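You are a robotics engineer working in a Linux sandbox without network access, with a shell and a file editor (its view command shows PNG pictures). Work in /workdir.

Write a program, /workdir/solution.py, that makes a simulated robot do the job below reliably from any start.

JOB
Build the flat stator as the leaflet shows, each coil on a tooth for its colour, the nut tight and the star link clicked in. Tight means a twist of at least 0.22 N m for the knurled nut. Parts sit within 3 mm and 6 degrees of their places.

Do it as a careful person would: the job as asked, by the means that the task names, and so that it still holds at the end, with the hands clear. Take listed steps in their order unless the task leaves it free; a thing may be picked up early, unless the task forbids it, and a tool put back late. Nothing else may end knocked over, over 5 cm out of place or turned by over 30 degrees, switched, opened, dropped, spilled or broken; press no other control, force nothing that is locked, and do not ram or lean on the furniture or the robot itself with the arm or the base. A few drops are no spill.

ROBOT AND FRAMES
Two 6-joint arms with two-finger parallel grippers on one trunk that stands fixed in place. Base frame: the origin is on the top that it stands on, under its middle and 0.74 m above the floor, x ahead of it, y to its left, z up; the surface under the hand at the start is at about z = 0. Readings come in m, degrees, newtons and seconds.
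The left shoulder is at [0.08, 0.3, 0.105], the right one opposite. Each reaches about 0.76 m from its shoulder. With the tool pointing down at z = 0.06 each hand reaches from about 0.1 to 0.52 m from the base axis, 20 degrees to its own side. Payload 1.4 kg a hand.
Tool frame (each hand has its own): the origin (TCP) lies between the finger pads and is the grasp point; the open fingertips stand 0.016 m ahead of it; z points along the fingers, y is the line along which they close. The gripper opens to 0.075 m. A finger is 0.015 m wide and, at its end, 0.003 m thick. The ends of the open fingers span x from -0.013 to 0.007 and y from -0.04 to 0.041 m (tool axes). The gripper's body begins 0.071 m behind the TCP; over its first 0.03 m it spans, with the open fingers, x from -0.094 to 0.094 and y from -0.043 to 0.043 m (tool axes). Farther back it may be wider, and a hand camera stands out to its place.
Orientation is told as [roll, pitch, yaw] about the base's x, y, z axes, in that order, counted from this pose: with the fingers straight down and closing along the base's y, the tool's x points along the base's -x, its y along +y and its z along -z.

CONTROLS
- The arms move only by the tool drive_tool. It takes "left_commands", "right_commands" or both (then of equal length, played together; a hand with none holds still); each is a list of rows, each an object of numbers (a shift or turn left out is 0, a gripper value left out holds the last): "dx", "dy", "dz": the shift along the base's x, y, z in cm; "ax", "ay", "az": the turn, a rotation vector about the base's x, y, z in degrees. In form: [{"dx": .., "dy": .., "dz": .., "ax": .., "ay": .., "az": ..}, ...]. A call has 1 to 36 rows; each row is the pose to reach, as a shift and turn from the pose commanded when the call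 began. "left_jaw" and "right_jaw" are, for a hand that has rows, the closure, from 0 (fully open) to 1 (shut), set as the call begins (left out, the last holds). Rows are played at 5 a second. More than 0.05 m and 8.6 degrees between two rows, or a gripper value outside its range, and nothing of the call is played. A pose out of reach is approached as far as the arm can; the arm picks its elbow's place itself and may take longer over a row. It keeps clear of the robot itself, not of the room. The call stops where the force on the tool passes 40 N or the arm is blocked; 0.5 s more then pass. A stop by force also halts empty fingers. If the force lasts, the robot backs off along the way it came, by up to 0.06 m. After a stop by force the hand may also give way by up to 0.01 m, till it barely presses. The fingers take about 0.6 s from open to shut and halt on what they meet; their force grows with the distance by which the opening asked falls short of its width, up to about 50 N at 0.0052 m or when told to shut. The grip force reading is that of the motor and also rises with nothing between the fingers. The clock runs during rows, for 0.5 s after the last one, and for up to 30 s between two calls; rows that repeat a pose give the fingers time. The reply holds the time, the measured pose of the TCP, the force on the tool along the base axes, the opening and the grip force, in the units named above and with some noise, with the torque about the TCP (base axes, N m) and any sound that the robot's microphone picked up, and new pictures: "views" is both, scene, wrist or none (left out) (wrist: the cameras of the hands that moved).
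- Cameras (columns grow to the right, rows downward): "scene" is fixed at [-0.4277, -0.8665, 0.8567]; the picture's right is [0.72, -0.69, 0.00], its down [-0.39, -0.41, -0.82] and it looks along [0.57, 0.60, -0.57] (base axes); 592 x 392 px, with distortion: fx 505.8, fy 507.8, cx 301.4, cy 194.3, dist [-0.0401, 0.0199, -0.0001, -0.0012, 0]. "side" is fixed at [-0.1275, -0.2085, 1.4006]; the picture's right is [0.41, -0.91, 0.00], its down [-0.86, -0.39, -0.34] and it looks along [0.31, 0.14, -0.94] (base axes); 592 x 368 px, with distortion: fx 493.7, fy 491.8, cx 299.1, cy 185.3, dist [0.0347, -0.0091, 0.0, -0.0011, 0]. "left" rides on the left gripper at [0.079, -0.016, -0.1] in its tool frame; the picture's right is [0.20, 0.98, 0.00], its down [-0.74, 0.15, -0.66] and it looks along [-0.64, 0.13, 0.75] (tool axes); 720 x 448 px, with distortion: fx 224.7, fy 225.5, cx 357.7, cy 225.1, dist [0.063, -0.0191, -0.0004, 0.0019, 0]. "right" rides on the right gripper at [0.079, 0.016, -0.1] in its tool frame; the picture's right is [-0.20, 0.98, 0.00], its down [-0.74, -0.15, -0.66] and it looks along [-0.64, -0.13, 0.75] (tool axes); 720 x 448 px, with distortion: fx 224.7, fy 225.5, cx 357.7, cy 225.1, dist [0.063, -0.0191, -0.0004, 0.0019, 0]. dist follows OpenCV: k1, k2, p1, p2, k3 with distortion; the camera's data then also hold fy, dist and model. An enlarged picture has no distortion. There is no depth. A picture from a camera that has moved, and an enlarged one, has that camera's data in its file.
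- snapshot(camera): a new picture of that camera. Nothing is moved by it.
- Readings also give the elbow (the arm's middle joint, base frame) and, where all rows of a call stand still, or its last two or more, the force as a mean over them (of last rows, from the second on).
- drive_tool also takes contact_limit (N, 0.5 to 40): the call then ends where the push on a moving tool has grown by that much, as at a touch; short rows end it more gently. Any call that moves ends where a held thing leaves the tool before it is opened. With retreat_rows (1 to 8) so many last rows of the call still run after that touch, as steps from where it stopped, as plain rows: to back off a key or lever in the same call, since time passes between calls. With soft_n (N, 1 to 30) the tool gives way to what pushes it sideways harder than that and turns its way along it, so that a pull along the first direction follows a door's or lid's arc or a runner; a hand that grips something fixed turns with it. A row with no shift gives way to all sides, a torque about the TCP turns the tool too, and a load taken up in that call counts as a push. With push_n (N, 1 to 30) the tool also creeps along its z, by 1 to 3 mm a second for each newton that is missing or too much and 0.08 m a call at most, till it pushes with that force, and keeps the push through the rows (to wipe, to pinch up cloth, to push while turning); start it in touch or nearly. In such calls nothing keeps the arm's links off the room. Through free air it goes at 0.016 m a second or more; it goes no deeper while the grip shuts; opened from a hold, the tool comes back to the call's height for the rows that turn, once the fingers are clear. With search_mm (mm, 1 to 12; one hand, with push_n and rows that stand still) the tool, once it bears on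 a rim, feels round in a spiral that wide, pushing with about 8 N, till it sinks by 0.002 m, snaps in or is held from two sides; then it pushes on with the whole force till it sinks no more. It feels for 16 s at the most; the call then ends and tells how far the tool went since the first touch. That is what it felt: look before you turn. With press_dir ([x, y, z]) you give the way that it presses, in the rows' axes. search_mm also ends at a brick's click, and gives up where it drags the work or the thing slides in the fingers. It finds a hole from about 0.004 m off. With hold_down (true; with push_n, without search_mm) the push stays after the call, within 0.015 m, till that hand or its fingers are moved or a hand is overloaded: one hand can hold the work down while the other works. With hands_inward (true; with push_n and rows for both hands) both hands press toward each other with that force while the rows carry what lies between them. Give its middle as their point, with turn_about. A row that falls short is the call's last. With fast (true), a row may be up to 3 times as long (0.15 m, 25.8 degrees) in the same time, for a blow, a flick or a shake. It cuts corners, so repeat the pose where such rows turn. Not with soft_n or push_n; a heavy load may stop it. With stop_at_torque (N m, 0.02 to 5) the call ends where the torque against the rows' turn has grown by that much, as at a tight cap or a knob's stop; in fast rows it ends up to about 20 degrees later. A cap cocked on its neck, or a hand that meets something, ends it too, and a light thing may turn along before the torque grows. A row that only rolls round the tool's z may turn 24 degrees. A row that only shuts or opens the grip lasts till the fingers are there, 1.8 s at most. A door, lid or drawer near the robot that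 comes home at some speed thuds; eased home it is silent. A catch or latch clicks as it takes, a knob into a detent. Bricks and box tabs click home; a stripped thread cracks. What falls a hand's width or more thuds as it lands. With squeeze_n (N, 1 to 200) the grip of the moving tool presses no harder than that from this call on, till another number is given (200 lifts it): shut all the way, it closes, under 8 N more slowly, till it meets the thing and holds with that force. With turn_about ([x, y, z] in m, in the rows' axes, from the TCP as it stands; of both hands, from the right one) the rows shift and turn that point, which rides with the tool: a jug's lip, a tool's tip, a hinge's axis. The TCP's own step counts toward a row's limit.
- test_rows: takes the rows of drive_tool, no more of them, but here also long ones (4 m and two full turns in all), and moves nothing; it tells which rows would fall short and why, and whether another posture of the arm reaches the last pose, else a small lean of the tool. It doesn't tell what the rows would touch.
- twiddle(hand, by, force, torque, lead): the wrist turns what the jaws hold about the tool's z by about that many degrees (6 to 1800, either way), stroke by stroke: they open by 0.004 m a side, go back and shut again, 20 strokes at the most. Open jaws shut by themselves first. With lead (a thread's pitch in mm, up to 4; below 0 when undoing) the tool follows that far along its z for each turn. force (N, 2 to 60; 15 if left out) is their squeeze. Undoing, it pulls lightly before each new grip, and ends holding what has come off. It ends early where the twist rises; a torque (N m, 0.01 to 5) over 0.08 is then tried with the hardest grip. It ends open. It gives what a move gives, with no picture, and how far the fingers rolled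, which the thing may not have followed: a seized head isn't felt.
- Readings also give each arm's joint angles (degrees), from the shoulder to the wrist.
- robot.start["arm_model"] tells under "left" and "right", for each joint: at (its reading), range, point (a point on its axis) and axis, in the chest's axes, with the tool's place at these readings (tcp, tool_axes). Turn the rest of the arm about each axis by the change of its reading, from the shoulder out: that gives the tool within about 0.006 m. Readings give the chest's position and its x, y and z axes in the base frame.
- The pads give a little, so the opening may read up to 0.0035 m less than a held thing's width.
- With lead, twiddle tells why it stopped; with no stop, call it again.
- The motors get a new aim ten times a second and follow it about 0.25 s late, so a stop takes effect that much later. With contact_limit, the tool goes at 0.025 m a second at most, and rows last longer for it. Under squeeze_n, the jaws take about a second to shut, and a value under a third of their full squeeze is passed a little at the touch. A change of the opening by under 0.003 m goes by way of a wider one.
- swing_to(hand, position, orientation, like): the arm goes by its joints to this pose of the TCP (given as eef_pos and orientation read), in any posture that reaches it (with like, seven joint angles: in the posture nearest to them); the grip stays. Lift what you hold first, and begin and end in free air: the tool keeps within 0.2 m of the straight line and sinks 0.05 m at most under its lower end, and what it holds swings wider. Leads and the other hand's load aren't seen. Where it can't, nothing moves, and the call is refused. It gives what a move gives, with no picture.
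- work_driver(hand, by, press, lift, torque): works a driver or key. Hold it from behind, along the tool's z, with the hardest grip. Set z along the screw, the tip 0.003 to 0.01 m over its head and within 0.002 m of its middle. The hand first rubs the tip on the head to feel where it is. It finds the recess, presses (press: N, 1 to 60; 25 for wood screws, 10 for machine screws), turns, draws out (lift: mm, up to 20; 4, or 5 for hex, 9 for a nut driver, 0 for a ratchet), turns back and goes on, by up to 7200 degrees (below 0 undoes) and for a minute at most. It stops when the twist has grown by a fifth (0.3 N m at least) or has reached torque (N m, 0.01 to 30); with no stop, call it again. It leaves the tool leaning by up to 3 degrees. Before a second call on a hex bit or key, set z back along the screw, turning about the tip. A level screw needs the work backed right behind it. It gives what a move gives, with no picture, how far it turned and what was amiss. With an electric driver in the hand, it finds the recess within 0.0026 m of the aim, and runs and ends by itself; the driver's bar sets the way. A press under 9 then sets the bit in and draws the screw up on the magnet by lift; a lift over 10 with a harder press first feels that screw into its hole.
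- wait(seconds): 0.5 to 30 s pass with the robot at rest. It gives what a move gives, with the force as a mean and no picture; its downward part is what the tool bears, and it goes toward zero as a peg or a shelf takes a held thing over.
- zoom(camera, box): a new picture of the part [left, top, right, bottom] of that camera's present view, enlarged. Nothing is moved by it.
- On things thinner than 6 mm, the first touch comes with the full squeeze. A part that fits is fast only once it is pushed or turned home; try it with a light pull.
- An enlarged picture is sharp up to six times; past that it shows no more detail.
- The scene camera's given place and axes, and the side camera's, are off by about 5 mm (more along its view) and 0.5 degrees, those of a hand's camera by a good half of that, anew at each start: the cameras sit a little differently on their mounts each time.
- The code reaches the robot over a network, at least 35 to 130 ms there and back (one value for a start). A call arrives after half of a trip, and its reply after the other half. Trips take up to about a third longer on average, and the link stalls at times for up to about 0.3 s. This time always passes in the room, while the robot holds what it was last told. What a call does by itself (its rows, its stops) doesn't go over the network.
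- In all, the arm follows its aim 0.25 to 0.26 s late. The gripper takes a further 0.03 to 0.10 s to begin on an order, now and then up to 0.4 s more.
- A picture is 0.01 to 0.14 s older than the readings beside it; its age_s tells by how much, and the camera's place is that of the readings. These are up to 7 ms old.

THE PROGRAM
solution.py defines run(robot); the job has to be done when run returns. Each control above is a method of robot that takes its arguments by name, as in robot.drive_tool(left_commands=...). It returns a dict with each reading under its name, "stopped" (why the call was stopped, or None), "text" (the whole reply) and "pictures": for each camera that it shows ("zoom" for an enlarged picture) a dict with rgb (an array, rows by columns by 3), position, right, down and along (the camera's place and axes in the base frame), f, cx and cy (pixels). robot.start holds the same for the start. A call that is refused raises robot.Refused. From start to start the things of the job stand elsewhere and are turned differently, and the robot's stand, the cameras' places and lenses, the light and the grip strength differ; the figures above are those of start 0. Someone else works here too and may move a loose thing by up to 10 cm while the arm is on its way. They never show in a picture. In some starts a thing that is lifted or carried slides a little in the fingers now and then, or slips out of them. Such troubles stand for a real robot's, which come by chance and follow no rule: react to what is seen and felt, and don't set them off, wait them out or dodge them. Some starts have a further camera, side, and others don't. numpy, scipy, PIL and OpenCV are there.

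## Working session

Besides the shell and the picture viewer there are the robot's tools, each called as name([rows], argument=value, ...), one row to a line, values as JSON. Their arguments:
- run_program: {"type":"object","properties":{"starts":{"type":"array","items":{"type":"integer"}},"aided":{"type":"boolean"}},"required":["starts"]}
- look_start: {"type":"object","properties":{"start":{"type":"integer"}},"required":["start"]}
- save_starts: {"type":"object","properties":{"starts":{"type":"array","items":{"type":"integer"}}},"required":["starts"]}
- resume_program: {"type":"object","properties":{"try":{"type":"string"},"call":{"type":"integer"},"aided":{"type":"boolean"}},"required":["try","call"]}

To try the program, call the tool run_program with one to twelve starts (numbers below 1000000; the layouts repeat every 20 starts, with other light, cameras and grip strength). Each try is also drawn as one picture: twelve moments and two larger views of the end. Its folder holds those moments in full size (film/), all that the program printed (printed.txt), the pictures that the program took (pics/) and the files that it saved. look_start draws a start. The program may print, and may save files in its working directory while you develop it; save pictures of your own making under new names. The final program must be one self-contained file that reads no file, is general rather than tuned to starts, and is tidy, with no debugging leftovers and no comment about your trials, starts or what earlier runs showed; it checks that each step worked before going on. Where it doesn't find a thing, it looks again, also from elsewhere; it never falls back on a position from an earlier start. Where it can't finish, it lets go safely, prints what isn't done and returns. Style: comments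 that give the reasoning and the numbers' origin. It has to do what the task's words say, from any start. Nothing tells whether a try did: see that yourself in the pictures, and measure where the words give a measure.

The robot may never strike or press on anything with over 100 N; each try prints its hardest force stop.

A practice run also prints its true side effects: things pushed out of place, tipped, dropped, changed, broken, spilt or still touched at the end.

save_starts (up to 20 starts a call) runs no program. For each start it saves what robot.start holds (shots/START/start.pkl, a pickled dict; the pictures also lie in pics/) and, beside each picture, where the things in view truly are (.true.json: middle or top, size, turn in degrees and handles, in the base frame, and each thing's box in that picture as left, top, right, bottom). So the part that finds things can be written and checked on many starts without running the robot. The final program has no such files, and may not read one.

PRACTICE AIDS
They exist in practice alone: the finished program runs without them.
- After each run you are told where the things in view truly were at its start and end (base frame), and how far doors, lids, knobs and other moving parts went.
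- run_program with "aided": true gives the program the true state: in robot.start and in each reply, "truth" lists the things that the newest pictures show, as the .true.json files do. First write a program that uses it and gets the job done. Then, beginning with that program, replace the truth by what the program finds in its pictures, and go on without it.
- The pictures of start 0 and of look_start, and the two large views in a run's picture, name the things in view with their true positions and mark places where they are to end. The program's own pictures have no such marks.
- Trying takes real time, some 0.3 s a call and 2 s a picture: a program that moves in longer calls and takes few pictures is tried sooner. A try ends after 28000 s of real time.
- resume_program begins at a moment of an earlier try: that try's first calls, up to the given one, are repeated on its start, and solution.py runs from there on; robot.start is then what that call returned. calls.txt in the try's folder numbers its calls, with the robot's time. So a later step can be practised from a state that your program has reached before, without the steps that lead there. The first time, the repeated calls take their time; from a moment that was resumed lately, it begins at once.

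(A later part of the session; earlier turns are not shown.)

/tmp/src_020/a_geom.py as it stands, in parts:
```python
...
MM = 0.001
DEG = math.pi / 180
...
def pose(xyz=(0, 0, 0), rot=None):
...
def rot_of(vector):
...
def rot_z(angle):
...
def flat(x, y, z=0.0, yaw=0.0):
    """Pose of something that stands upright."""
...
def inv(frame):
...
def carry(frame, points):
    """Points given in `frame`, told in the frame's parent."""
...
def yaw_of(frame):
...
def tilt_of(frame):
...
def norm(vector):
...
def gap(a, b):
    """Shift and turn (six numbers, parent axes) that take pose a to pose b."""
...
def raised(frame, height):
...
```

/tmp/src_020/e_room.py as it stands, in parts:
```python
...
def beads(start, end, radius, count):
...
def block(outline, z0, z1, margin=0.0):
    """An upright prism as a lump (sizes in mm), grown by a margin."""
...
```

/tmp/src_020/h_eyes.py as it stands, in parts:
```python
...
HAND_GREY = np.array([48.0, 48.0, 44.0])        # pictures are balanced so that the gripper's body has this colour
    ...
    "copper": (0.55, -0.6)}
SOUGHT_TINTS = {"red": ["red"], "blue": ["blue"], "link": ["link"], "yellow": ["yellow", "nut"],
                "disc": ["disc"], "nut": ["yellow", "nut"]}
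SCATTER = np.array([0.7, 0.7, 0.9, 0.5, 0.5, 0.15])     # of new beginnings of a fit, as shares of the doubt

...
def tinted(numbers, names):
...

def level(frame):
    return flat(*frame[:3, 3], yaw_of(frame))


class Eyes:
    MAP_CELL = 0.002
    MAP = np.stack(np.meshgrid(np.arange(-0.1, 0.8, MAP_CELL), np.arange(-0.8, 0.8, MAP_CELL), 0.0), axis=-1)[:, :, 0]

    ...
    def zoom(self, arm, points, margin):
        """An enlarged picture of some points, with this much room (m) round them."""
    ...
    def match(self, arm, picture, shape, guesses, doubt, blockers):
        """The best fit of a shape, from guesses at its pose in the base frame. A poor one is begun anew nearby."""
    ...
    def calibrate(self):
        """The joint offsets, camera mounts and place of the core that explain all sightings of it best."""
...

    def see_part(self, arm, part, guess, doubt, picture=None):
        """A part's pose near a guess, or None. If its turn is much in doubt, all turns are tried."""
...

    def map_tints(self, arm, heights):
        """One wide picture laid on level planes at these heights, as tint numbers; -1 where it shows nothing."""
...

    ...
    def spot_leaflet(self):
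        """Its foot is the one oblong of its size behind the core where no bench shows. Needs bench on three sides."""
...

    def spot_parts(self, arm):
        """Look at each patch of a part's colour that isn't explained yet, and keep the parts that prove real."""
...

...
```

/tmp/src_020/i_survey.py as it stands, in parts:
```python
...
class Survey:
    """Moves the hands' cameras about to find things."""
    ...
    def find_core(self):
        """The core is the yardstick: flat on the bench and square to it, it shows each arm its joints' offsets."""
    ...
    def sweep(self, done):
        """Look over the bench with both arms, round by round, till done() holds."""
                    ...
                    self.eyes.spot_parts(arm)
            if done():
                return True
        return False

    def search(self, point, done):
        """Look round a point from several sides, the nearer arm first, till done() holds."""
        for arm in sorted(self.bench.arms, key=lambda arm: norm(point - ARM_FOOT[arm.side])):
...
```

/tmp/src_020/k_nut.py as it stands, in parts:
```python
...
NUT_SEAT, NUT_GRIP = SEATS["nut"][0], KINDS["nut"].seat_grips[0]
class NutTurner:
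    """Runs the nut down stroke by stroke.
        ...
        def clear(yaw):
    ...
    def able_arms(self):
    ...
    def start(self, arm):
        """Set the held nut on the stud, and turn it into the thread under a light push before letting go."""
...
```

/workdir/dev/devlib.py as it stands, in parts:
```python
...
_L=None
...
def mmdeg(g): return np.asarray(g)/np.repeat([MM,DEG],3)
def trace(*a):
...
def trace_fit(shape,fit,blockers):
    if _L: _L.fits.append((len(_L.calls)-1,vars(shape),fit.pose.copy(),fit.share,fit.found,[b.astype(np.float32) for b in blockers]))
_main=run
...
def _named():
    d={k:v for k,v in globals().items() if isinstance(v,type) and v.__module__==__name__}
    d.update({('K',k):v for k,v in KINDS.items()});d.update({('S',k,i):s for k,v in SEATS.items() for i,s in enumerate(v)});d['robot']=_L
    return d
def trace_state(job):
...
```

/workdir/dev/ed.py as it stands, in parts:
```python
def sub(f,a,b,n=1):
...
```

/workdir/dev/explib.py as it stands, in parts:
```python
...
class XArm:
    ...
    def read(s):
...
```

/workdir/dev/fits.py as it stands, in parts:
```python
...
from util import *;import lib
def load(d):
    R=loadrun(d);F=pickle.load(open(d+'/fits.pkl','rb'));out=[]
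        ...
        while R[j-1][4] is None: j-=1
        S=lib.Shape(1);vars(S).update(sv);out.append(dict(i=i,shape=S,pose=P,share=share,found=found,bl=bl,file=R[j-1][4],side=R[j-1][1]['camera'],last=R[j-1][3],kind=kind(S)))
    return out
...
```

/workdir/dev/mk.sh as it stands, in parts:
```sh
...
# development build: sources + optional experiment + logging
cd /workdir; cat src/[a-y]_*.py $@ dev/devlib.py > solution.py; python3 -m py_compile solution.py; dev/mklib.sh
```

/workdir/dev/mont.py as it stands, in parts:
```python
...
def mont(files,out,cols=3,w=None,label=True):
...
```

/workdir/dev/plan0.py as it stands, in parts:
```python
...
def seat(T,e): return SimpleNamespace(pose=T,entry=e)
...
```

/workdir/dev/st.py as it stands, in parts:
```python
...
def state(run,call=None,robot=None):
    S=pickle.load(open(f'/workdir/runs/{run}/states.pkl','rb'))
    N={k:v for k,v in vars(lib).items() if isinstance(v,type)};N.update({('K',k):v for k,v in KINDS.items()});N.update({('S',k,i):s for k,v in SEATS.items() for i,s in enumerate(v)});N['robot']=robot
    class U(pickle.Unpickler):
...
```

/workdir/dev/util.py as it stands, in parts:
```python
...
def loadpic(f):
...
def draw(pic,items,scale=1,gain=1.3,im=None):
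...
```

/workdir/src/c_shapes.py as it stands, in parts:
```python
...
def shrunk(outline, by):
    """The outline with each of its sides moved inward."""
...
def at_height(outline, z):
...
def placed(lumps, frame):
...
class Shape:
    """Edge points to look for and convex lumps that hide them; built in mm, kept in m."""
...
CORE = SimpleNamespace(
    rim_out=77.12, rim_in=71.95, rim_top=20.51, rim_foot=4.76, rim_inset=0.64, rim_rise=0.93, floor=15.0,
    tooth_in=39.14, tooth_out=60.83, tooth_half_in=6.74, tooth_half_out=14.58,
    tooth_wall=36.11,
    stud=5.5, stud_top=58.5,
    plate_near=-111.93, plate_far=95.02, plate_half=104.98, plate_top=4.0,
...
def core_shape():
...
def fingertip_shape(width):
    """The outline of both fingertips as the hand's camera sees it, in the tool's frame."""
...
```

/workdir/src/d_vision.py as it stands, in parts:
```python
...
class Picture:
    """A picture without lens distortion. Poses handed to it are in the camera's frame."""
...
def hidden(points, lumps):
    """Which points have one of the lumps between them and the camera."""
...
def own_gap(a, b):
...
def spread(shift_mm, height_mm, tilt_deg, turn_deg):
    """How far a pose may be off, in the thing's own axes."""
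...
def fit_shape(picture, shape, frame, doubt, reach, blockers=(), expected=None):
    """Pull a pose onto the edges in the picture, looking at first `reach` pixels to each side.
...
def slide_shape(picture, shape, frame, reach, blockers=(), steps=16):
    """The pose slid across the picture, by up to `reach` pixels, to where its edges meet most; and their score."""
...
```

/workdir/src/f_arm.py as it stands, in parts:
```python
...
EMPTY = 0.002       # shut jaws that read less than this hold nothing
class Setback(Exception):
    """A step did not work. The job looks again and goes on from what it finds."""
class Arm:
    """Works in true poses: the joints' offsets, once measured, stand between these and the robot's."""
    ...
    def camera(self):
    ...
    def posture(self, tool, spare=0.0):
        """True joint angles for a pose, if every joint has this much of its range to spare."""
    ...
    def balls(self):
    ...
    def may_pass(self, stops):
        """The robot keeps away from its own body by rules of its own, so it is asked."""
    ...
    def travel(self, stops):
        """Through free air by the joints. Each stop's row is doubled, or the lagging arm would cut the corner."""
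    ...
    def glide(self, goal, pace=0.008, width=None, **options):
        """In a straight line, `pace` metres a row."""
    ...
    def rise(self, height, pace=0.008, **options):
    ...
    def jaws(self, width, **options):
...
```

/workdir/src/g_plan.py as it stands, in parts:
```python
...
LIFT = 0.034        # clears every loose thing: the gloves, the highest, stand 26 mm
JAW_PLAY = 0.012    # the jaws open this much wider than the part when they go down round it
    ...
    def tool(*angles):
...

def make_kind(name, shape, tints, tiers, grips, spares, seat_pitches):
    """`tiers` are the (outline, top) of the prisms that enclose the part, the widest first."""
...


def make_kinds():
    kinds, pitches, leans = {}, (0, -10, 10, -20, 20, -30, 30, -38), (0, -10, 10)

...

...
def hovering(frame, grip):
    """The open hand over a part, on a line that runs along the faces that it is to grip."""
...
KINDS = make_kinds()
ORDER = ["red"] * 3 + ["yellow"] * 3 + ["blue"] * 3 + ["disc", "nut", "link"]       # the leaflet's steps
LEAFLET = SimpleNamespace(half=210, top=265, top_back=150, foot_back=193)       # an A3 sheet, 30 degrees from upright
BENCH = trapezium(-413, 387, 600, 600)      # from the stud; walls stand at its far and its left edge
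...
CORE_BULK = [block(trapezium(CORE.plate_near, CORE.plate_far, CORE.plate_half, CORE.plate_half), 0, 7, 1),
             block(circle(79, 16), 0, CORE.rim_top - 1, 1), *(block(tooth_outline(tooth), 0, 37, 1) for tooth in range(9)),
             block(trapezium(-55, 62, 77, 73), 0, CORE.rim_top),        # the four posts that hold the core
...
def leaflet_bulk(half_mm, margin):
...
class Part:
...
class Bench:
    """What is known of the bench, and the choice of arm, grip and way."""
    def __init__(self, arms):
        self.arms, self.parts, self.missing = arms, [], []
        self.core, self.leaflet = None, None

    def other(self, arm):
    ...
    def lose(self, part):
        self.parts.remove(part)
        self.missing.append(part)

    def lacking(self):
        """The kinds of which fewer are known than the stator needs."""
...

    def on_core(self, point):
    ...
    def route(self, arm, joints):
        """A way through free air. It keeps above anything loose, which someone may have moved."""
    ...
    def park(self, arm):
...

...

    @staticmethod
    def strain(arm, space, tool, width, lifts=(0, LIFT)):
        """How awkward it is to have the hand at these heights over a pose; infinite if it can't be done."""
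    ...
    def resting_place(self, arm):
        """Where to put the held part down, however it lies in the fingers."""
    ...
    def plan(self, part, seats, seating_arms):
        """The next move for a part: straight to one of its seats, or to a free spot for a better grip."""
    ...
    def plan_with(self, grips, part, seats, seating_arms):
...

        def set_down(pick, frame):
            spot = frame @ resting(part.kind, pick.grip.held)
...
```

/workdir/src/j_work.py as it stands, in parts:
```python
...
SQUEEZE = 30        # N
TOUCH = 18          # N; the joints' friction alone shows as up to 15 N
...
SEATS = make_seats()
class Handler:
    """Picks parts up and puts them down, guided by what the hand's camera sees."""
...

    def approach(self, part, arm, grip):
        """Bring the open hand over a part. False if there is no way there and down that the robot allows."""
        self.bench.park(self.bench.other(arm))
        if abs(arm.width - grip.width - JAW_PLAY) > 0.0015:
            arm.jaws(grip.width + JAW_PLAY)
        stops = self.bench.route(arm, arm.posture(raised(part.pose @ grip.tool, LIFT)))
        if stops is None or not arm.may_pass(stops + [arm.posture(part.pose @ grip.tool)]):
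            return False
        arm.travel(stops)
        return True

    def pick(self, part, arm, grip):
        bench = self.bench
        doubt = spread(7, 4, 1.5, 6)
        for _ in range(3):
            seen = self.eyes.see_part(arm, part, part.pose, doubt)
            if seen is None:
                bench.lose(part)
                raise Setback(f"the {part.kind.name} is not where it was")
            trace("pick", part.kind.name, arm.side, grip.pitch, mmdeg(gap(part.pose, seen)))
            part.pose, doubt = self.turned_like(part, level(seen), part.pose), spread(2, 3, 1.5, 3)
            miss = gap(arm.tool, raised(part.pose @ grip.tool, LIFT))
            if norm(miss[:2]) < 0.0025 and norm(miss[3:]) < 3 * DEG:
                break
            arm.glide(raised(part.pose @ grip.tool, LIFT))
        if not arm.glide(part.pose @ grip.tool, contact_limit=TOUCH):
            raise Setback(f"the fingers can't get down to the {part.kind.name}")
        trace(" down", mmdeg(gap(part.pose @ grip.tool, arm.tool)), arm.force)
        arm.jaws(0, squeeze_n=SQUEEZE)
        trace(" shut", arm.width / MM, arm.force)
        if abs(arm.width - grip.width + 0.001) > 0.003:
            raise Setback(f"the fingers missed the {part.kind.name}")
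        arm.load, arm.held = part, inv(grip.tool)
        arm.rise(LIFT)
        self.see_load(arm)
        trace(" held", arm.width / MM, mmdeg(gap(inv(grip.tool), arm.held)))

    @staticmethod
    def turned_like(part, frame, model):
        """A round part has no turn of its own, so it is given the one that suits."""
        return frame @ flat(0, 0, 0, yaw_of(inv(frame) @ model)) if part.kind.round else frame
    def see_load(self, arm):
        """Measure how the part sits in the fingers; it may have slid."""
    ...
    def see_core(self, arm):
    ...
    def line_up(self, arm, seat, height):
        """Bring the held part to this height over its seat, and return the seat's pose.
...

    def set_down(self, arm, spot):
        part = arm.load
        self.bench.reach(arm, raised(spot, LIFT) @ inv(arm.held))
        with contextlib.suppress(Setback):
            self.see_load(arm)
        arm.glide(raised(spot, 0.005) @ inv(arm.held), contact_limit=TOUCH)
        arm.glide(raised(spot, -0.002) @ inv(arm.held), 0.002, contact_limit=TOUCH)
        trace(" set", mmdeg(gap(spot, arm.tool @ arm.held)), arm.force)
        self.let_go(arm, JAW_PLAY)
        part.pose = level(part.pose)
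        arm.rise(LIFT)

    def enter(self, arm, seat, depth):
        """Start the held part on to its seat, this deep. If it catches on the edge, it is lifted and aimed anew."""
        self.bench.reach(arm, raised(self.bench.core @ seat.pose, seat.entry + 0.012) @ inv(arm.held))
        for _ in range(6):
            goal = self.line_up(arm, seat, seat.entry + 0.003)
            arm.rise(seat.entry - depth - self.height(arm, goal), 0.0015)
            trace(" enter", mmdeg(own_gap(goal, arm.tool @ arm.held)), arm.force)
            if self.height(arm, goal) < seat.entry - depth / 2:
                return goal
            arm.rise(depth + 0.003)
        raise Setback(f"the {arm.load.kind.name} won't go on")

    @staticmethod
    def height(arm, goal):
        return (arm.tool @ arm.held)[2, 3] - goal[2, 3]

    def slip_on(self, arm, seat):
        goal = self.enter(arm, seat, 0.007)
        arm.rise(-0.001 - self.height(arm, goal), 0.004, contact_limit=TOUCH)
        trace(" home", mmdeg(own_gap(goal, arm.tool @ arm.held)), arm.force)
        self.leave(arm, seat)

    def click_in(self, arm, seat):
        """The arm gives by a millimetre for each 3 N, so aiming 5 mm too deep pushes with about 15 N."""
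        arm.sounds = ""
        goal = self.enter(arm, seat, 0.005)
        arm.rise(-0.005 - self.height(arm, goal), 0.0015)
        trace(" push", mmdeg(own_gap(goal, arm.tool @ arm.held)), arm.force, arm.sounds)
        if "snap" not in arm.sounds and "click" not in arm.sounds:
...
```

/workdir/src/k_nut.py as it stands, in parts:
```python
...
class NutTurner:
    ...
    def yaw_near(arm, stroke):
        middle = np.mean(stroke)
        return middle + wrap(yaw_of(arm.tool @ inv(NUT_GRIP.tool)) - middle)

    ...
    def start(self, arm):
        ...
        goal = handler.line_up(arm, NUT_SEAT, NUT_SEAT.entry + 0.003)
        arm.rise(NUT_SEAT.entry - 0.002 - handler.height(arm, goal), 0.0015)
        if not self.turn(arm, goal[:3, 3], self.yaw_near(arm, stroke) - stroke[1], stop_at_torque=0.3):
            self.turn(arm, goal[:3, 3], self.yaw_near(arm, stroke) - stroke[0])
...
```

```bash
cd /workdir/dev && python3 - <<'E'
from ed import sub
sub('g_plan.py','0, CORE.rim_top - 1, 1), *(','0, CORE.rim_top, 1), *(')
sub('h_eyes.py','''SOUGHT_TINTS = {"red": ["red"], "blue": ["blue"], "link": ["link"], "yellow": ["yellow", "nut"],
                "disc": ["disc"], "nut": ["yellow", "nut"]}
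''','')
sub('h_eyes.py','''def level(frame):
    return flat(*frame[:3, 3], yaw_of(frame))
''','''def level(frame, within=8 * DEG):
    """What is nearly upright stands upright."""
    return flat(*frame[:3, 3], yaw_of(frame)) if tilt_of(frame) < within else frame


def all_turns(kind):
    """The ways a part may lie, 20 degrees apart. Only the link is told from itself upside down."""
    for tilt in range(0, 181 if kind is KINDS["link"] else 91, 18):
        for way in np.linspace(0, 360, max(1, round(18 * math.sin(tilt * DEG))), endpoint=False):
            for spin in [0] if kind.round else range(0, 360, 20):
                yield rot_z(way * DEG) @ rot_of([0, tilt * DEG, 0]) @ rot_z(spin * DEG)
''')
f='/workdir/src/h_eyes.py';s=open(f).read()
a=s.index('    def see_part');b=s.index('    def map_tints')
s=s[:a]+'''    def see_part(self, arm, part, guess, doubt):
        """A part's pose near a guess, or None."""
        picture = self.zoom(arm, carry(guess, part.kind.corners), 0.004 + 2 * doubt[0])
        fit = self.match(arm, picture, part.kind.shape, [guess], doubt, self.blockers(arm, part))
        return fit.pose if fit.share > 0.6 and fit.found > 25 else None

    def identify(self, arm, kind, middle, fallen):
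        """The part of this kind that lies at about this point, or None. Unless it has fallen, it stands upright."""
        part = Part(kind, flat(*middle[:2]))
        picture, blockers = self.zoom(arm, [middle], kind.radius + 0.02), self.blockers(arm, part)
        if fallen:
            fit = self.match_fallen(arm, picture, kind, middle, blockers)
        else:
            guesses = [part.pose @ flat(0, 0, 0, yaw * DEG) for yaw in ([0] if kind.round else range(0, 360, 12))]
            fit = self.match(arm, picture, kind.shape, guesses, spread(8, 3, 1, 30), blockers)
        eye, frame = arm.camera[:3, 3], level(fit.pose)
        lowest = carry(frame, kind.corners)[:, 2].min()
        if fit.share < 0.75 or fit.found < 60 or not -0.015 < lowest < (0.065 if fallen else 0.015):
            return None
        # Its distance is what the picture tells worst, so it is slid along the line of sight on to the bench.
        sight = frame[:3, 3] - eye
        part.pose = frame if self.bench.on_core(frame[:3, 3]) else pose(-sight * lowest / sight[2]) @ frame
        return part

    @staticmethod
    def match_fallen(arm, picture, kind, middle, blockers):
        """Try all turns roughly, and the best of them finely. The fit that explains most edges wins."""
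        frames = [inv(arm.camera) @ pose(middle, rot) @ flat(0, 0, -kind.height / 2) for rot in all_turns(kind)]
        reach = 0.014 * picture.f / frames[0][2, 3]
        rough = sorted((slide_shape(picture, kind.shape, frame, reach, blockers, 7) for frame in frames),
                       key=lambda slid: -slid[1])
        fits = [fit_shape(picture, kind.shape, frame, spread(15, 15, 20, 20), reach / 4, blockers) for frame, _ in rough[:60]]
        fit = max(fits, key=lambda fit: fit.found * fit.share ** 3)
        trace_fit(kind.shape, fit, blockers)
        fit.pose = arm.camera @ fit.pose
        return fit

'''+s[b:]
a=s.index('    def spot_parts')
s=s[:a]+'''    def patches(self, arm, numbers, kind):
        """The middles of the map's patches that have the colour and size of a kind of part, and are not built in."""
        mask, eye = np.uint8(tinted(numbers, kind.tints)), arm.camera[:3, 3]
        for part in self.bench.parts:
            if part.seat and part.kind.tints == kind.tints:
                corners = seen_at(eye, carry(part.pose, part.kind.corners * [1.2, 1.2, 1]), self.MAP_HEIGHT)
                cv2.fillConvexPoly(mask, cv2.convexHull(np.int32((corners - self.MAP[0, 0])[:, :2] / self.MAP_CELL)), 0)
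        mask = cv2.morphologyEx(mask, cv2.MORPH_CLOSE, np.ones((5, 5), np.uint8))
        _, _, stats, middles = cv2.connectedComponentsWithStats(mask)
        return [self.MAP[0, 0] + [*(middle * self.MAP_CELL), self.MAP_HEIGHT]
                for area, middle in zip(stats[1:, cv2.CC_STAT_AREA], middles[1:])
                if 0.4 < area * (self.MAP_CELL / kind.radius) ** 2 < 7]

    def spot_parts(self, arm):
        """Look at each unexplained patch in the colour of a lacking part, and keep the parts that prove real."""
        bench, eye = self.bench, arm.camera[:3, 3]
        floor, numbers = self.map_tints(arm, [0.0, self.MAP_HEIGHT])
        self.bare |= tinted(floor, ["bench"])
        leaflet = self.spot_leaflet()
        bench.leaflet = bench.leaflet if leaflet is None else leaflet
        prints = placed([leaflet_bulk(LEAFLET.half, 0.0)], inv(arm.camera) @ (
            bench.core @ flat(0.17, 0) if bench.leaflet is None else bench.leaflet))

        def known(kind, place):
            slack = kind.radius + 0.03 * norm(place - eye)
            return any(norm(part.pose[:2, 3] - place[:2]) < slack
                       for part in bench.parts if part.kind.tints == kind.tints and not part.seat)

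        for kind in bench.lacking():
            fallen = kind in bench.fallen
            for place in self.patches(arm, numbers, kind):
                on_bench = carry(inv(bench.core), place)[:2] / MM
                if ((on_bench < BENCH[0]).any() or (on_bench > BENCH[2]).any() or known(kind, place)
                        or hidden(carry(inv(arm.camera), [place]), prints)[0]):
                    continue
                high = seen_at(eye, place, CORE.tooth_wall * MM)
                if norm(high[:2] - bench.core[:2, 3]) > CORE.rim_out * MM:
                    part = self.identify(arm, kind, place, fallen)
                else:
                    part = self.identify(arm, kind, high, fallen) if fallen else None
                if part and not known(kind, part.pose[:3, 3]) and not any(
                        norm(gap(part.pose, other.pose)[:3]) < 0.012 for other in bench.parts):
                    trace("found", kind.name, part.pose[:3, 3] / MM, tilt_of(part.pose) / DEG)
                    bench.parts.append(part)
'''
open(f,'w').write(s)
sub('h_eyes.py','''    MAP_CELL = 0.002
''','''    MAP_CELL, MAP_HEIGHT = 0.002, 0.012
''')
sub('h_eyes.py','''def level(frame''','''def seen_at(eye, points, height):
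    """Where the lines of sight through some points are at this height."""
    return eye + (points - eye) * (height - eye[2]) / (points[..., 2:] - eye[2])


def level(frame''')
sub('g_plan.py','''        self.arms, self.parts, self.missing = arms, [], []
''','''        self.arms, self.parts = arms, []
        self.missing, self.fallen = [], []      # parts yet to be searched for, and the kinds that may lie anyhow
''')
sub('g_plan.py','''        self.missing.append(part)
''','''        self.missing.append(part)
        self.fallen.append(part.kind)
''')
sub('h_eyes.py','fallen = kind in bench.fallen','fallen = kind.name in bench.fallen')
sub('g_plan.py','self.fallen.append(part.kind)','self.fallen.append(part.kind.name)')
f='/workdir/src/j_work.py';s=open(f).read()
a=s.index('    def approach');b=s.index('    @staticmethod\n    def turned_like')
s=s[:a]+'''    def approach(self, part, arm, grip):
        """Bring the open hand over a part. False if there is no way there and down that the robot allows."""
        def allowed(stops):
            down = arm.posture(part.pose @ grip.tool)
            return down is not None and arm.may_pass(stops + [down])

        self.bench.park(self.bench.other(arm))
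        if abs(arm.width - grip.width - JAW_PLAY) > 0.0015:
            arm.jaws(grip.width + JAW_PLAY)
        above = arm.posture(hovering(part.pose, grip))
        stops = None if above is None else self.bench.route(arm, above)
        if stops is None or not allowed(stops):
            return False
        arm.travel(stops)
        doubt = spread(7, 4, 1.5, 6) if tilt_of(part.pose) == 0 else spread(7, 7, 5, 5)
        for _ in range(3):
            seen = self.eyes.see_part(arm, part, part.pose, doubt)
            if seen is None:
                self.bench.lose(part)
                raise Setback(f"the {part.kind.name} is not where it was")
            trace("pick", part.kind.name, arm.side, grip.pitch, grip.cost, mmdeg(gap(part.pose, seen)))
            part.pose = level(self.turned_like(part, seen, part.pose))
            miss = gap(arm.tool, hovering(part.pose, grip))
            if norm(miss[:2]) < 0.0025 and norm(miss[3:]) < 3 * DEG:
                break
            arm.glide(hovering(part.pose, grip))
            doubt = np.minimum(doubt, spread(2, 3, 3, 3))
        return allowed([arm.joints])

    def pick(self, part, arm, grip):
        if not arm.glide(part.pose @ grip.tool, contact_limit=TOUCH):
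            raise Setback(f"the fingers can't get down to the {part.kind.name}")
        trace(" down", mmdeg(gap(part.pose @ grip.tool, arm.tool)), arm.force)
        arm.jaws(0, squeeze_n=SQUEEZE)
        trace(" shut", arm.width / MM, arm.force)
        if abs(arm.width - grip.width + 0.001) > 0.003:
            raise Setback(f"the fingers missed the {part.kind.name}")
        arm.load, arm.held = part, grip.held
        if not arm.rise(LIFT, contact_limit=TOUCH):
            self.let_go(arm)
            raise Setback(f"the {part.kind.name} is caught on something")
        if grip.square:
            self.see_load(arm)
        trace(" held", arm.width / MM, mmdeg(gap(grip.held, arm.held)))

'''+s[b:]
a=s.index('    def set_down');
s=s[:a]+'''    def set_down(self, arm, spot):
        part = arm.load
        self.bench.reach(arm, raised(spot, LIFT) @ inv(arm.held))
        with contextlib.suppress(Setback):
            self.see_load(arm)
        arm.glide(raised(spot, 0.005) @ inv(arm.held), contact_limit=TOUCH)
        arm.glide(raised(spot, -0.002) @ inv(arm.held), 0.002, contact_limit=TOUCH)
        trace(" set", tilt_of(spot) / DEG, mmdeg(gap(spot, arm.tool @ arm.held)), arm.force)
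        self.let_go(arm, JAW_PLAY)
        if tilt_of(spot) > 15 * DEG:        # it leans on a finger, and sinks flat as that is drawn back
            arm.glide(arm.aim @ flat(0, 0, -0.025))
        part.pose = level(part.pose, 50 * DEG)
        self.draw_up(arm)

    def enter(self, arm, seat):
        """Start the held part 7 mm on to its seat. If it catches on the edge, it is lifted and aimed anew."""
        self.bench.reach(arm, raised(self.bench.core @ seat.pose, seat.entry + 0.012) @ inv(arm.held))
        for _ in range(6):
            goal = self.line_up(arm, seat, seat.entry + 0.003)
            self.lower(arm, goal, seat.entry - 0.007)
            trace(" enter", mmdeg(own_gap(goal, arm.tool @ arm.held)), arm.force)
            if gap(goal, arm.tool @ arm.held)[2] < seat.entry - 0.0035:
                return goal
            arm.rise(0.011)
        raise Setback(f"the {arm.load.kind.name} won't go on")

    @staticmethod
    def lower(arm, goal, height, pace=0.0015, **options):
        """Aim the held part at this height over a pose. For each millimetre that it stays short, it is pushed with 3 N."""
        arm.rise(height - gap(goal, arm.aim @ arm.held)[2], pace, **options)

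    def slip_on(self, arm, seat):
        part, goal = arm.load, self.enter(arm, seat)
        self.lower(arm, goal, -0.0015, 0.004, contact_limit=TOUCH)
        trace(" home", mmdeg(own_gap(goal, arm.tool @ arm.held)), arm.force)
        self.let_go(arm)
        arm.rise(0.036, 0.006)
        goal = self.see_core(arm) @ seat.pose
        seen = self.eyes.see_part(arm, part, goal, spread(0.5, 2, 2, 2))
        off = None if seen is None else own_gap(goal, seen)
        trace(" seated", None if off is None else mmdeg(off))
        if off is None or norm(off[:3]) > 0.0025 or norm(off[3:5]) > 4 * DEG:
            raise Setback(f"the {part.kind.name} does not sit")
        self.eyes.calibrate()
        self.bench.build_in(part, seat)

    def click_in(self, arm, seat):
        """Push with 15 N. It is in if it was heard to click, or else if it holds against a pull."""
        arm.sounds = ""
        part, goal = arm.load, self.enter(arm, seat)
        self.lower(arm, goal, -0.006)
        trace(" push", mmdeg(own_gap(goal, arm.tool @ arm.held)), arm.force, arm.sounds)
        if "snap" not in arm.sounds and "click" not in arm.sounds:
            if arm.rise(0.018, 0.002, contact_limit=TOUCH + 8):
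                raise Setback(f"the {part.kind.name} did not click in")
            self.lower(arm, goal, -0.006)
        arm.glide(raised(arm.tool, -0.001))
        self.let_go(arm)
        self.bench.build_in(part, seat)
        self.draw_up(arm)

    def draw_up(self, arm):
        """Straight up, till the hand and its load are over anything that may lie there."""
        safe = CORE.stud_top * MM + 0.004 if self.bench.on_core(arm.tool[:3, 3]) else LIFT + 0.004
        short = safe - carry(arm.tool, arm.balls()[:, :3])[:, 2].min()
        if short > 0.004 and arm.posture(raised(arm.aim, short)) is not None:
            arm.rise(short, contact_limit=TOUCH)

    def free_hand(self, arm):
        """After a setback: draw up from wherever the hand is, and put down what it still holds."""
        if arm.load is not None and arm.width < EMPTY:
            arm.load.pose = arm.tool @ arm.held
            self.bench.lose(arm.load)
            arm.load = None
        if arm.load is None and arm.shut:
            arm.jaws(arm.width + 0.008)
        self.draw_up(arm)
        if arm.load is not None:
            self.set_down(arm, self.bench.resting_place(arm))
'''
open(f,'w').write(s)
sub('g_plan.py','''    def lacking(self''','''    def build_in(self, part, seat):
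        """Note a part as built in. The others go with the core, whose place is known better and better."""
        part.seat = seat
        for built in self.parts:
            if built.seat:
                built.pose = self.core @ built.seat.pose

    def lacking(self''')
sub('k_nut.py','''        arm.rise(NUT_SEAT.entry - 0.002 - handler.height(arm, goal), 0.0015)
''','''        handler.lower(arm, goal, NUT_SEAT.entry - 0.0025)
''')
sub('k_nut.py','inv(NUT_GRIP.tool)','NUT_GRIP.held',9)
sub('i_survey.py','''    def search(self, point, done):
        """Look round a point from several sides, the nearer arm first, till done() holds."""''','''    def search(self, part):
        """Look round a lost part's last place from several sides, the nearer arm first."""
        point = part.pose[:3, 3] * [1, 1, 0]''')
sub('i_survey.py','''                if done():
                    return
''','''                if all(kind is not part.kind for kind in self.bench.lacking()):
                    return
''')
E
cat > /workdir/src/l_job.py <<'E'


# ------------------------------------------------------------------ the job

class Job:
    def __init__(self, robot):
        self.setbacks = (Setback, robot.Refused)
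        self.bench = Bench([Arm(robot, "left"), Arm(robot, "right")])
        self.eyes = Eyes(robot, self.bench)
        self.survey, self.handler = Survey(self.bench, self.eyes), Handler(self.bench, self.eyes)
        self.turner = NutTurner(self.bench, self.eyes, self.handler)

    def recover(self):
        for arm in self.bench.arms:
            self.handler.free_hand(arm)
        while self.bench.missing:
            self.survey.search(self.bench.missing.pop())

    def persist(self, step):
        """Do a step; after a setback, put things straight and begin it anew."""
        for attempt in range(8):
            try:
                if attempt and self.bench.core is not None:
                    self.recover()
                step()
                return True
            except self.setbacks as setback:
                trace("SETBACK", setback)
                print(f"Setback: {setback}.")
        return False

    def fetch(self, name, arms):
        """Take up a part of this kind in a grip that suits a free seat, if need be by setting it down in between."""
        bench, kind = self.bench, KINDS[name]
        if kind in bench.lacking():
            self.survey.sweep(lambda: kind not in bench.lacking())
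        seats = [seat for seat in SEATS[name] if all(part.seat is not seat for part in bench.parts)]
        for _ in range(5):
            loose = [part for part in bench.parts if part.kind is kind and not part.seat]
            in_the_way = [part for part in loose if bench.on_core(part.pose[:3, 3])]
            move, part = self.approach(in_the_way or loose, seats, arms)
            part.tried.append(move)
            self.handler.pick(part, move.arm, move.grip)
            part.barred.clear()
            if move.seat:
                return move
            self.handler.set_down(move.arm, move.spot)
            part.tried.pop()
        raise Setback(f"no grip on the {kind.name} suits its place")

    def approach(self, parts, seats, arms):
        """Take a hand to the part that is easiest to bring to one of the seats."""
        moves = {part: self.bench.plan(part, seats, arms) for part in parts}
        while any(moves.values()):
            part = min(filter(moves.get, parts), key=lambda part: moves[part].cost)
            if self.handler.approach(part, moves[part].arm, moves[part].grip):
                return moves[part], part
            trace("NOTE barred", part.pose[:2, 3] / MM, moves[part].arm.side, moves[part].cost)
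            part.barred.append(moves[part])
            moves[part] = self.bench.plan(part, seats, arms)
        raise Setback("the next part is out of sight or out of reach")

    def build_in(self, name):
        if name == "nut":
            self.turner.start(self.fetch(name, self.turner.able_arms()).arm)
            return
        move = self.fetch(name, self.bench.arms)
        if name == "link":
            self.handler.click_in(move.arm, move.seat)
        else:
            self.handler.slip_on(move.arm, move.seat)

    def look_round(self):
        self.survey.find_core()
        self.survey.sweep(lambda: not self.bench.lacking() and self.bench.leaflet is not None)

    def steps(self):
        yield "finding the parts", self.look_round
        for name in ORDER:
            yield "the " + KINDS[name].name, functools.partial(self.build_in, name)
            if name == "nut":
                yield "tightening the nut", self.turner.tighten

    def hands_away(self):
        for arm in self.bench.arms:
            self.handler.free_hand(arm)
        for arm in self.bench.arms:
            self.bench.park(arm)


def run(robot):
    job = Job(robot)
    steps = list(job.steps())
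    while steps and job.persist(steps[0][1]):
        steps.pop(0)
        trace_state(job)
    if job.bench.core is not None:
        job.persist(job.hands_away)
    print("Not done: " + ", ".join(name for name, _ in steps) + "." if steps else "The stator is built.")
E
python3 - <<'E'
from ed import sub
f='/workdir/src/g_plan.py';s=open(f).read()
a=s.index('def make_kind(');b=s.index('def make_kinds')
s=s[:a]+'''class Kind:
    """A kind of part. `tiers` are the (outline, top) of the prisms that enclose it, the widest first."""

    def __init__(self, name, shape, tints, tiers, grips, spares, seat_pitches):
        self.name, self.shape, self.tints, self.grips, self.spares = name, shape, tints, grips, spares
        self.seat_grips = [grip for grip in grips if grip.pitch in seat_pitches and grip.square]
        outline, self.height = tiers[0][0], tiers[-1][1] * MM
        self.round, self.radius = len(outline) > 4, np.linalg.norm(outline, axis=1).max() * MM
        self.corners = np.vstack([at_height(tier, z) for tier, top in tiers for z in (0, top)]) * MM
        self.bulk = [block(tier, 0, top, 1) for tier, top in tiers]
        foot = at_height(shrunk(outline, 2), 2)
        self.balls = np.vstack([beads(a, b, 2, math.ceil(norm(b - a) / 12) + 1)[1:]
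                                for a, b in zip(foot, np.roll(foot, 1, axis=0))]) * MM


'''+s[b:].replace('make_kind(','Kind(')
open(f,'w').write(s)
sub('h_eyes.py','fallen = kind.name in bench.fallen','fallen = kind in bench.fallen')
sub('g_plan.py','self.fallen.append(part.kind.name)','self.fallen.append(part.kind)')
sub('i_survey.py','if all(kind is not part.kind for kind in self.bench.lacking()):','if part.kind not in self.bench.lacking():')
s=open('devlib.py').read()
s=s.replace("vars(shape),fit.pose","next((k for k,v in KINDS.items() if v.shape is shape),'core' if shape.lumps else 'finger'),fit.pose").replace("d['robot']=_L","d['robot']=_L;d['Refused']=_L.Refused")
open('devlib.py','w').write(s)
s=open('st.py').read().replace("N['robot']=robot","N['robot']=robot;N['Refused']=OSError");open('st.py','w').write(s)
s=open('fits.py').read()
s=s.replace("S=lib.Shape(1);vars(S).update(sv);out","""
        if not isinstance(sv,str): S=lib.Shape(1);vars(S).update(sv);sv=kind(S)
        S=CORE if sv=='core' else lib.fingertip_shape(.075) if sv=='finger' else lib.KINDS[sv].shape;out""").replace("kind=kind(S)","kind=sv").replace("def load(d)","CORE=lib.core_shape()\ndef load(d)")
open('fits.py','w').write(s)
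E
./mk.sh; time python3 -c "import lib;print({k:(len(v.grips),len(v.spares),len(list(lib.all_turns(v)))) for k,v in lib.KINDS.items()})"; python3 refit.py '020_*' link | cut -c1-300;  python3 refit.py '020_start9' blue | cut -c1-900
```

```text
{'red': (84, 1278, 1224), 'yellow': (84, 1278, 1224), 'blue': (84, 1278, 1224), 'disc': (72, 1008, 68), 'nut': (72, 1008, 68), 'link': (96, 1008, 2124)}
020_start10 40:0.94>0.95(0.1) 500:0.93>0.94(0.0) 502:0.93>0.94(0.0) 506:0.91>0.91(0.0) 509:0.91>0.91(0.0) 512:0.91>0.91(0.0) 515:0.91>0.91(0.0) 522:1.00>1.00(0.1)
020_start11 63:0.96>1.00(0.6) 69:0.50>0.50(0.5) 80:0.55>0.55(0.0) 259:0.95>0.95(0.2) 275:0.53>0.55(0.0) 376:0.53>0.55(0.1) 484:0.54>0.39(0.2) 544:0.86>0.95(0.3) 558:0.63>0.39(0.8) 618:0.78>0.83(0.5) 690:0.81>0.90(0.2) 763:0.75>0.95(0.6)
020_start12 46:0.94>0.95(0.4) 569:0.92>0.93(0.1) 573:0.91>0.92(0.0) 576:0.91>0.92(0.0) 579:0.91>0.92(0.0) 583:0.91>0.92(0.0) 586:0.91>0.92(0.0) 590:0.91>0.92(0.0) 593:0.91>0.92(0.0) 597:0.91>0.92(0.0) 601:0.91>0.92(0.0) 604:0.91>0.92(0.0) 608:0.91>0.92(0.0) 611:0.91>0.92(0.0) 615:0.91>0.91(0.0) 623:
020_start13 38:0.94>0.95(0.2) 64:0.50>0.38(1.7) 73:0.76>0.47(0.2) 74:0.50>0.45(0.3) 479:0.93>0.94(0.1) 483:0.91>0.91(0.0) 486:0.91>0.91(0.0) 489:0.91>0.91(0.0) 492:0.91>0.91(0.0) 495:0.91>0.91(0.0) 502:0.93>0.94(0.1)
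020_start17 40:0.90>0.88(0.3) 460:0.49>0.44(1.1) 562:0.49>0.42(0.8)
020_start6 39:0.93>0.94(0.1) 496:1.00>1.00(0.1) 498:1.00>1.00(0.1) 502:1.00>1.00(0.0) 505:1.00>1.00(0.2) 508:1.00>1.00(0.0) 511:1.00>1.00(0.0) 514:1.00>1.00(0.0) 518:1.00>1.00(0.1) 521:1.00>1.00(0.1) 528:1.00>1.00(0.1)
020_start8 45:0.90>0.88(0.0)
020_start9 40:0.94>0.94(0.1) 59:0.59>0.49(0.6) 65:0.49>0.45(0.9) 73:0.57>0.35(1.0) 502:1.00>1.00(0.0) 506:0.97>0.99(0.1) 509:1.00>1.00(0.0) 512:1.00>1.00(0.0) 519:1.00>1.00(0.1)
020_start9 38:1.00>1.00(0.1) 39:1.00>1.00(0.2) 55:1.00>1.00(0.0) 255:1.00>1.00(0.0) 259:0.90>0.90(0.1) 262:1.00>1.00(0.0) 265:1.00>1.00(0.0) 271:0.94>0.94(1.1) 275:1.00>1.00(0.1) 277:1.00>1.00(0.1) 281:0.97>0.97(0.0) 284:1.00>1.00(0.0) 287:1.00>1.00(0.0) 293:1.00>1.00(0.4) 297:1.00>1.00(0.0) 306:1.00>1.00(0.1) 313:1.00>1.00(0.0) 317:1.00>1.00(0.0) 319:1.00>1.00(0.0) 328:1.00>1.00(0.0) 332:0.97>0.97(0.0) 335:1.00>1.00(0.0) 338:0.97>0.97(0.0) 344:0.81>0.80(0.1)
real	0m0.759s
user	0m0.846s
sys	0m0.048s
```

```bash
cd /workdir/dev && cat > t.py <<'E'
from fits import *;from lib import *;import time
d='/workdir/runs/020_start11';ims=[]
for f in load(d):
    if f['kind']=='yellow' and f['i']>207 and f['share']<.75 or f['i']==259:
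        lens=loadpic(d+f"/pics/000_{f['side']}.png");g=HAND_GREY/np.median(lens['rgb'][370:440,320:400].reshape(-1,3),axis=0)
        pic=Picture(loadpic(f['file']),g);arm=SimpleNamespace(camera=pic.place);t=time.time()
        mid=seen_at(pic.place[:3,3],carry(pic.place,np.append((pic.size/2-pic.centre)/pic.f,1)),.012)
        K=KINDS[f['kind']];r=Eyes.match_fallen(arm,pic,K,mid,f['bl'])
        print(f['i'],mid*1000,round(r.share,2),r.found,carry(r.pose,[0,0,.01])*1000,round(tilt_of(r.pose)/DEG),r.pose[:3,0],round(time.time()-t,1))
        ims.append(draw(pic,[(K.shape,inv(pic.place)@r.pose,f['bl'])]))
        if len(ims)==9: break
mont(ims,'m.png',3,480)
E
python3 t.py
```

```text
210 [ 442.06 -223.45   12.  ] 1.0 184 [ 442.5  -222.07   22.21] 92 [-0.93 -0.21  0.31] 4.3
215 [ 445.86 -208.34   12.  ] 0.97 177 [ 442.51 -214.89   19.63] 90 [-0.92 -0.24  0.3 ] 4.9
219 [ 441.83 -228.85   12.  ] 0.89 206 [ 437.35 -224.41   16.2 ] 91 [-0.92 -0.23  0.31] 4.9
225 [ 413.09 -166.48   12.  ] 0.59 109 [ 399.1  -156.59   25.57] 67 [ 0.34 -0.8  -0.49] 5.4
228 [ 427.65 -194.55   12.  ] 0.87 194 [ 439.21 -198.26   -5.23] 85 [-0.91 -0.22  0.36] 4.9
233 [ 438.06 -190.38   12.  ] 0.77 178 [ 445.19 -199.82    3.2 ] 85 [-0.91 -0.21  0.34] 5.3
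238 [ 464.13 -197.3    12.  ] 0.91 198 [ 457.48 -206.34   19.42] 86 [-0.99  0.03  0.14] 5.0
242 [ 454.58 -216.75   12.  ] 1.0 140 [ 444.34 -218.28   17.87] 92 [-0.93 -0.21  0.29] 4.6
246 [ 437.42 -234.99   12.  ] 0.99 139 [ 434.72 -231.03   18.77] 88 [-0.91 -0.27  0.3 ] 4.7
```

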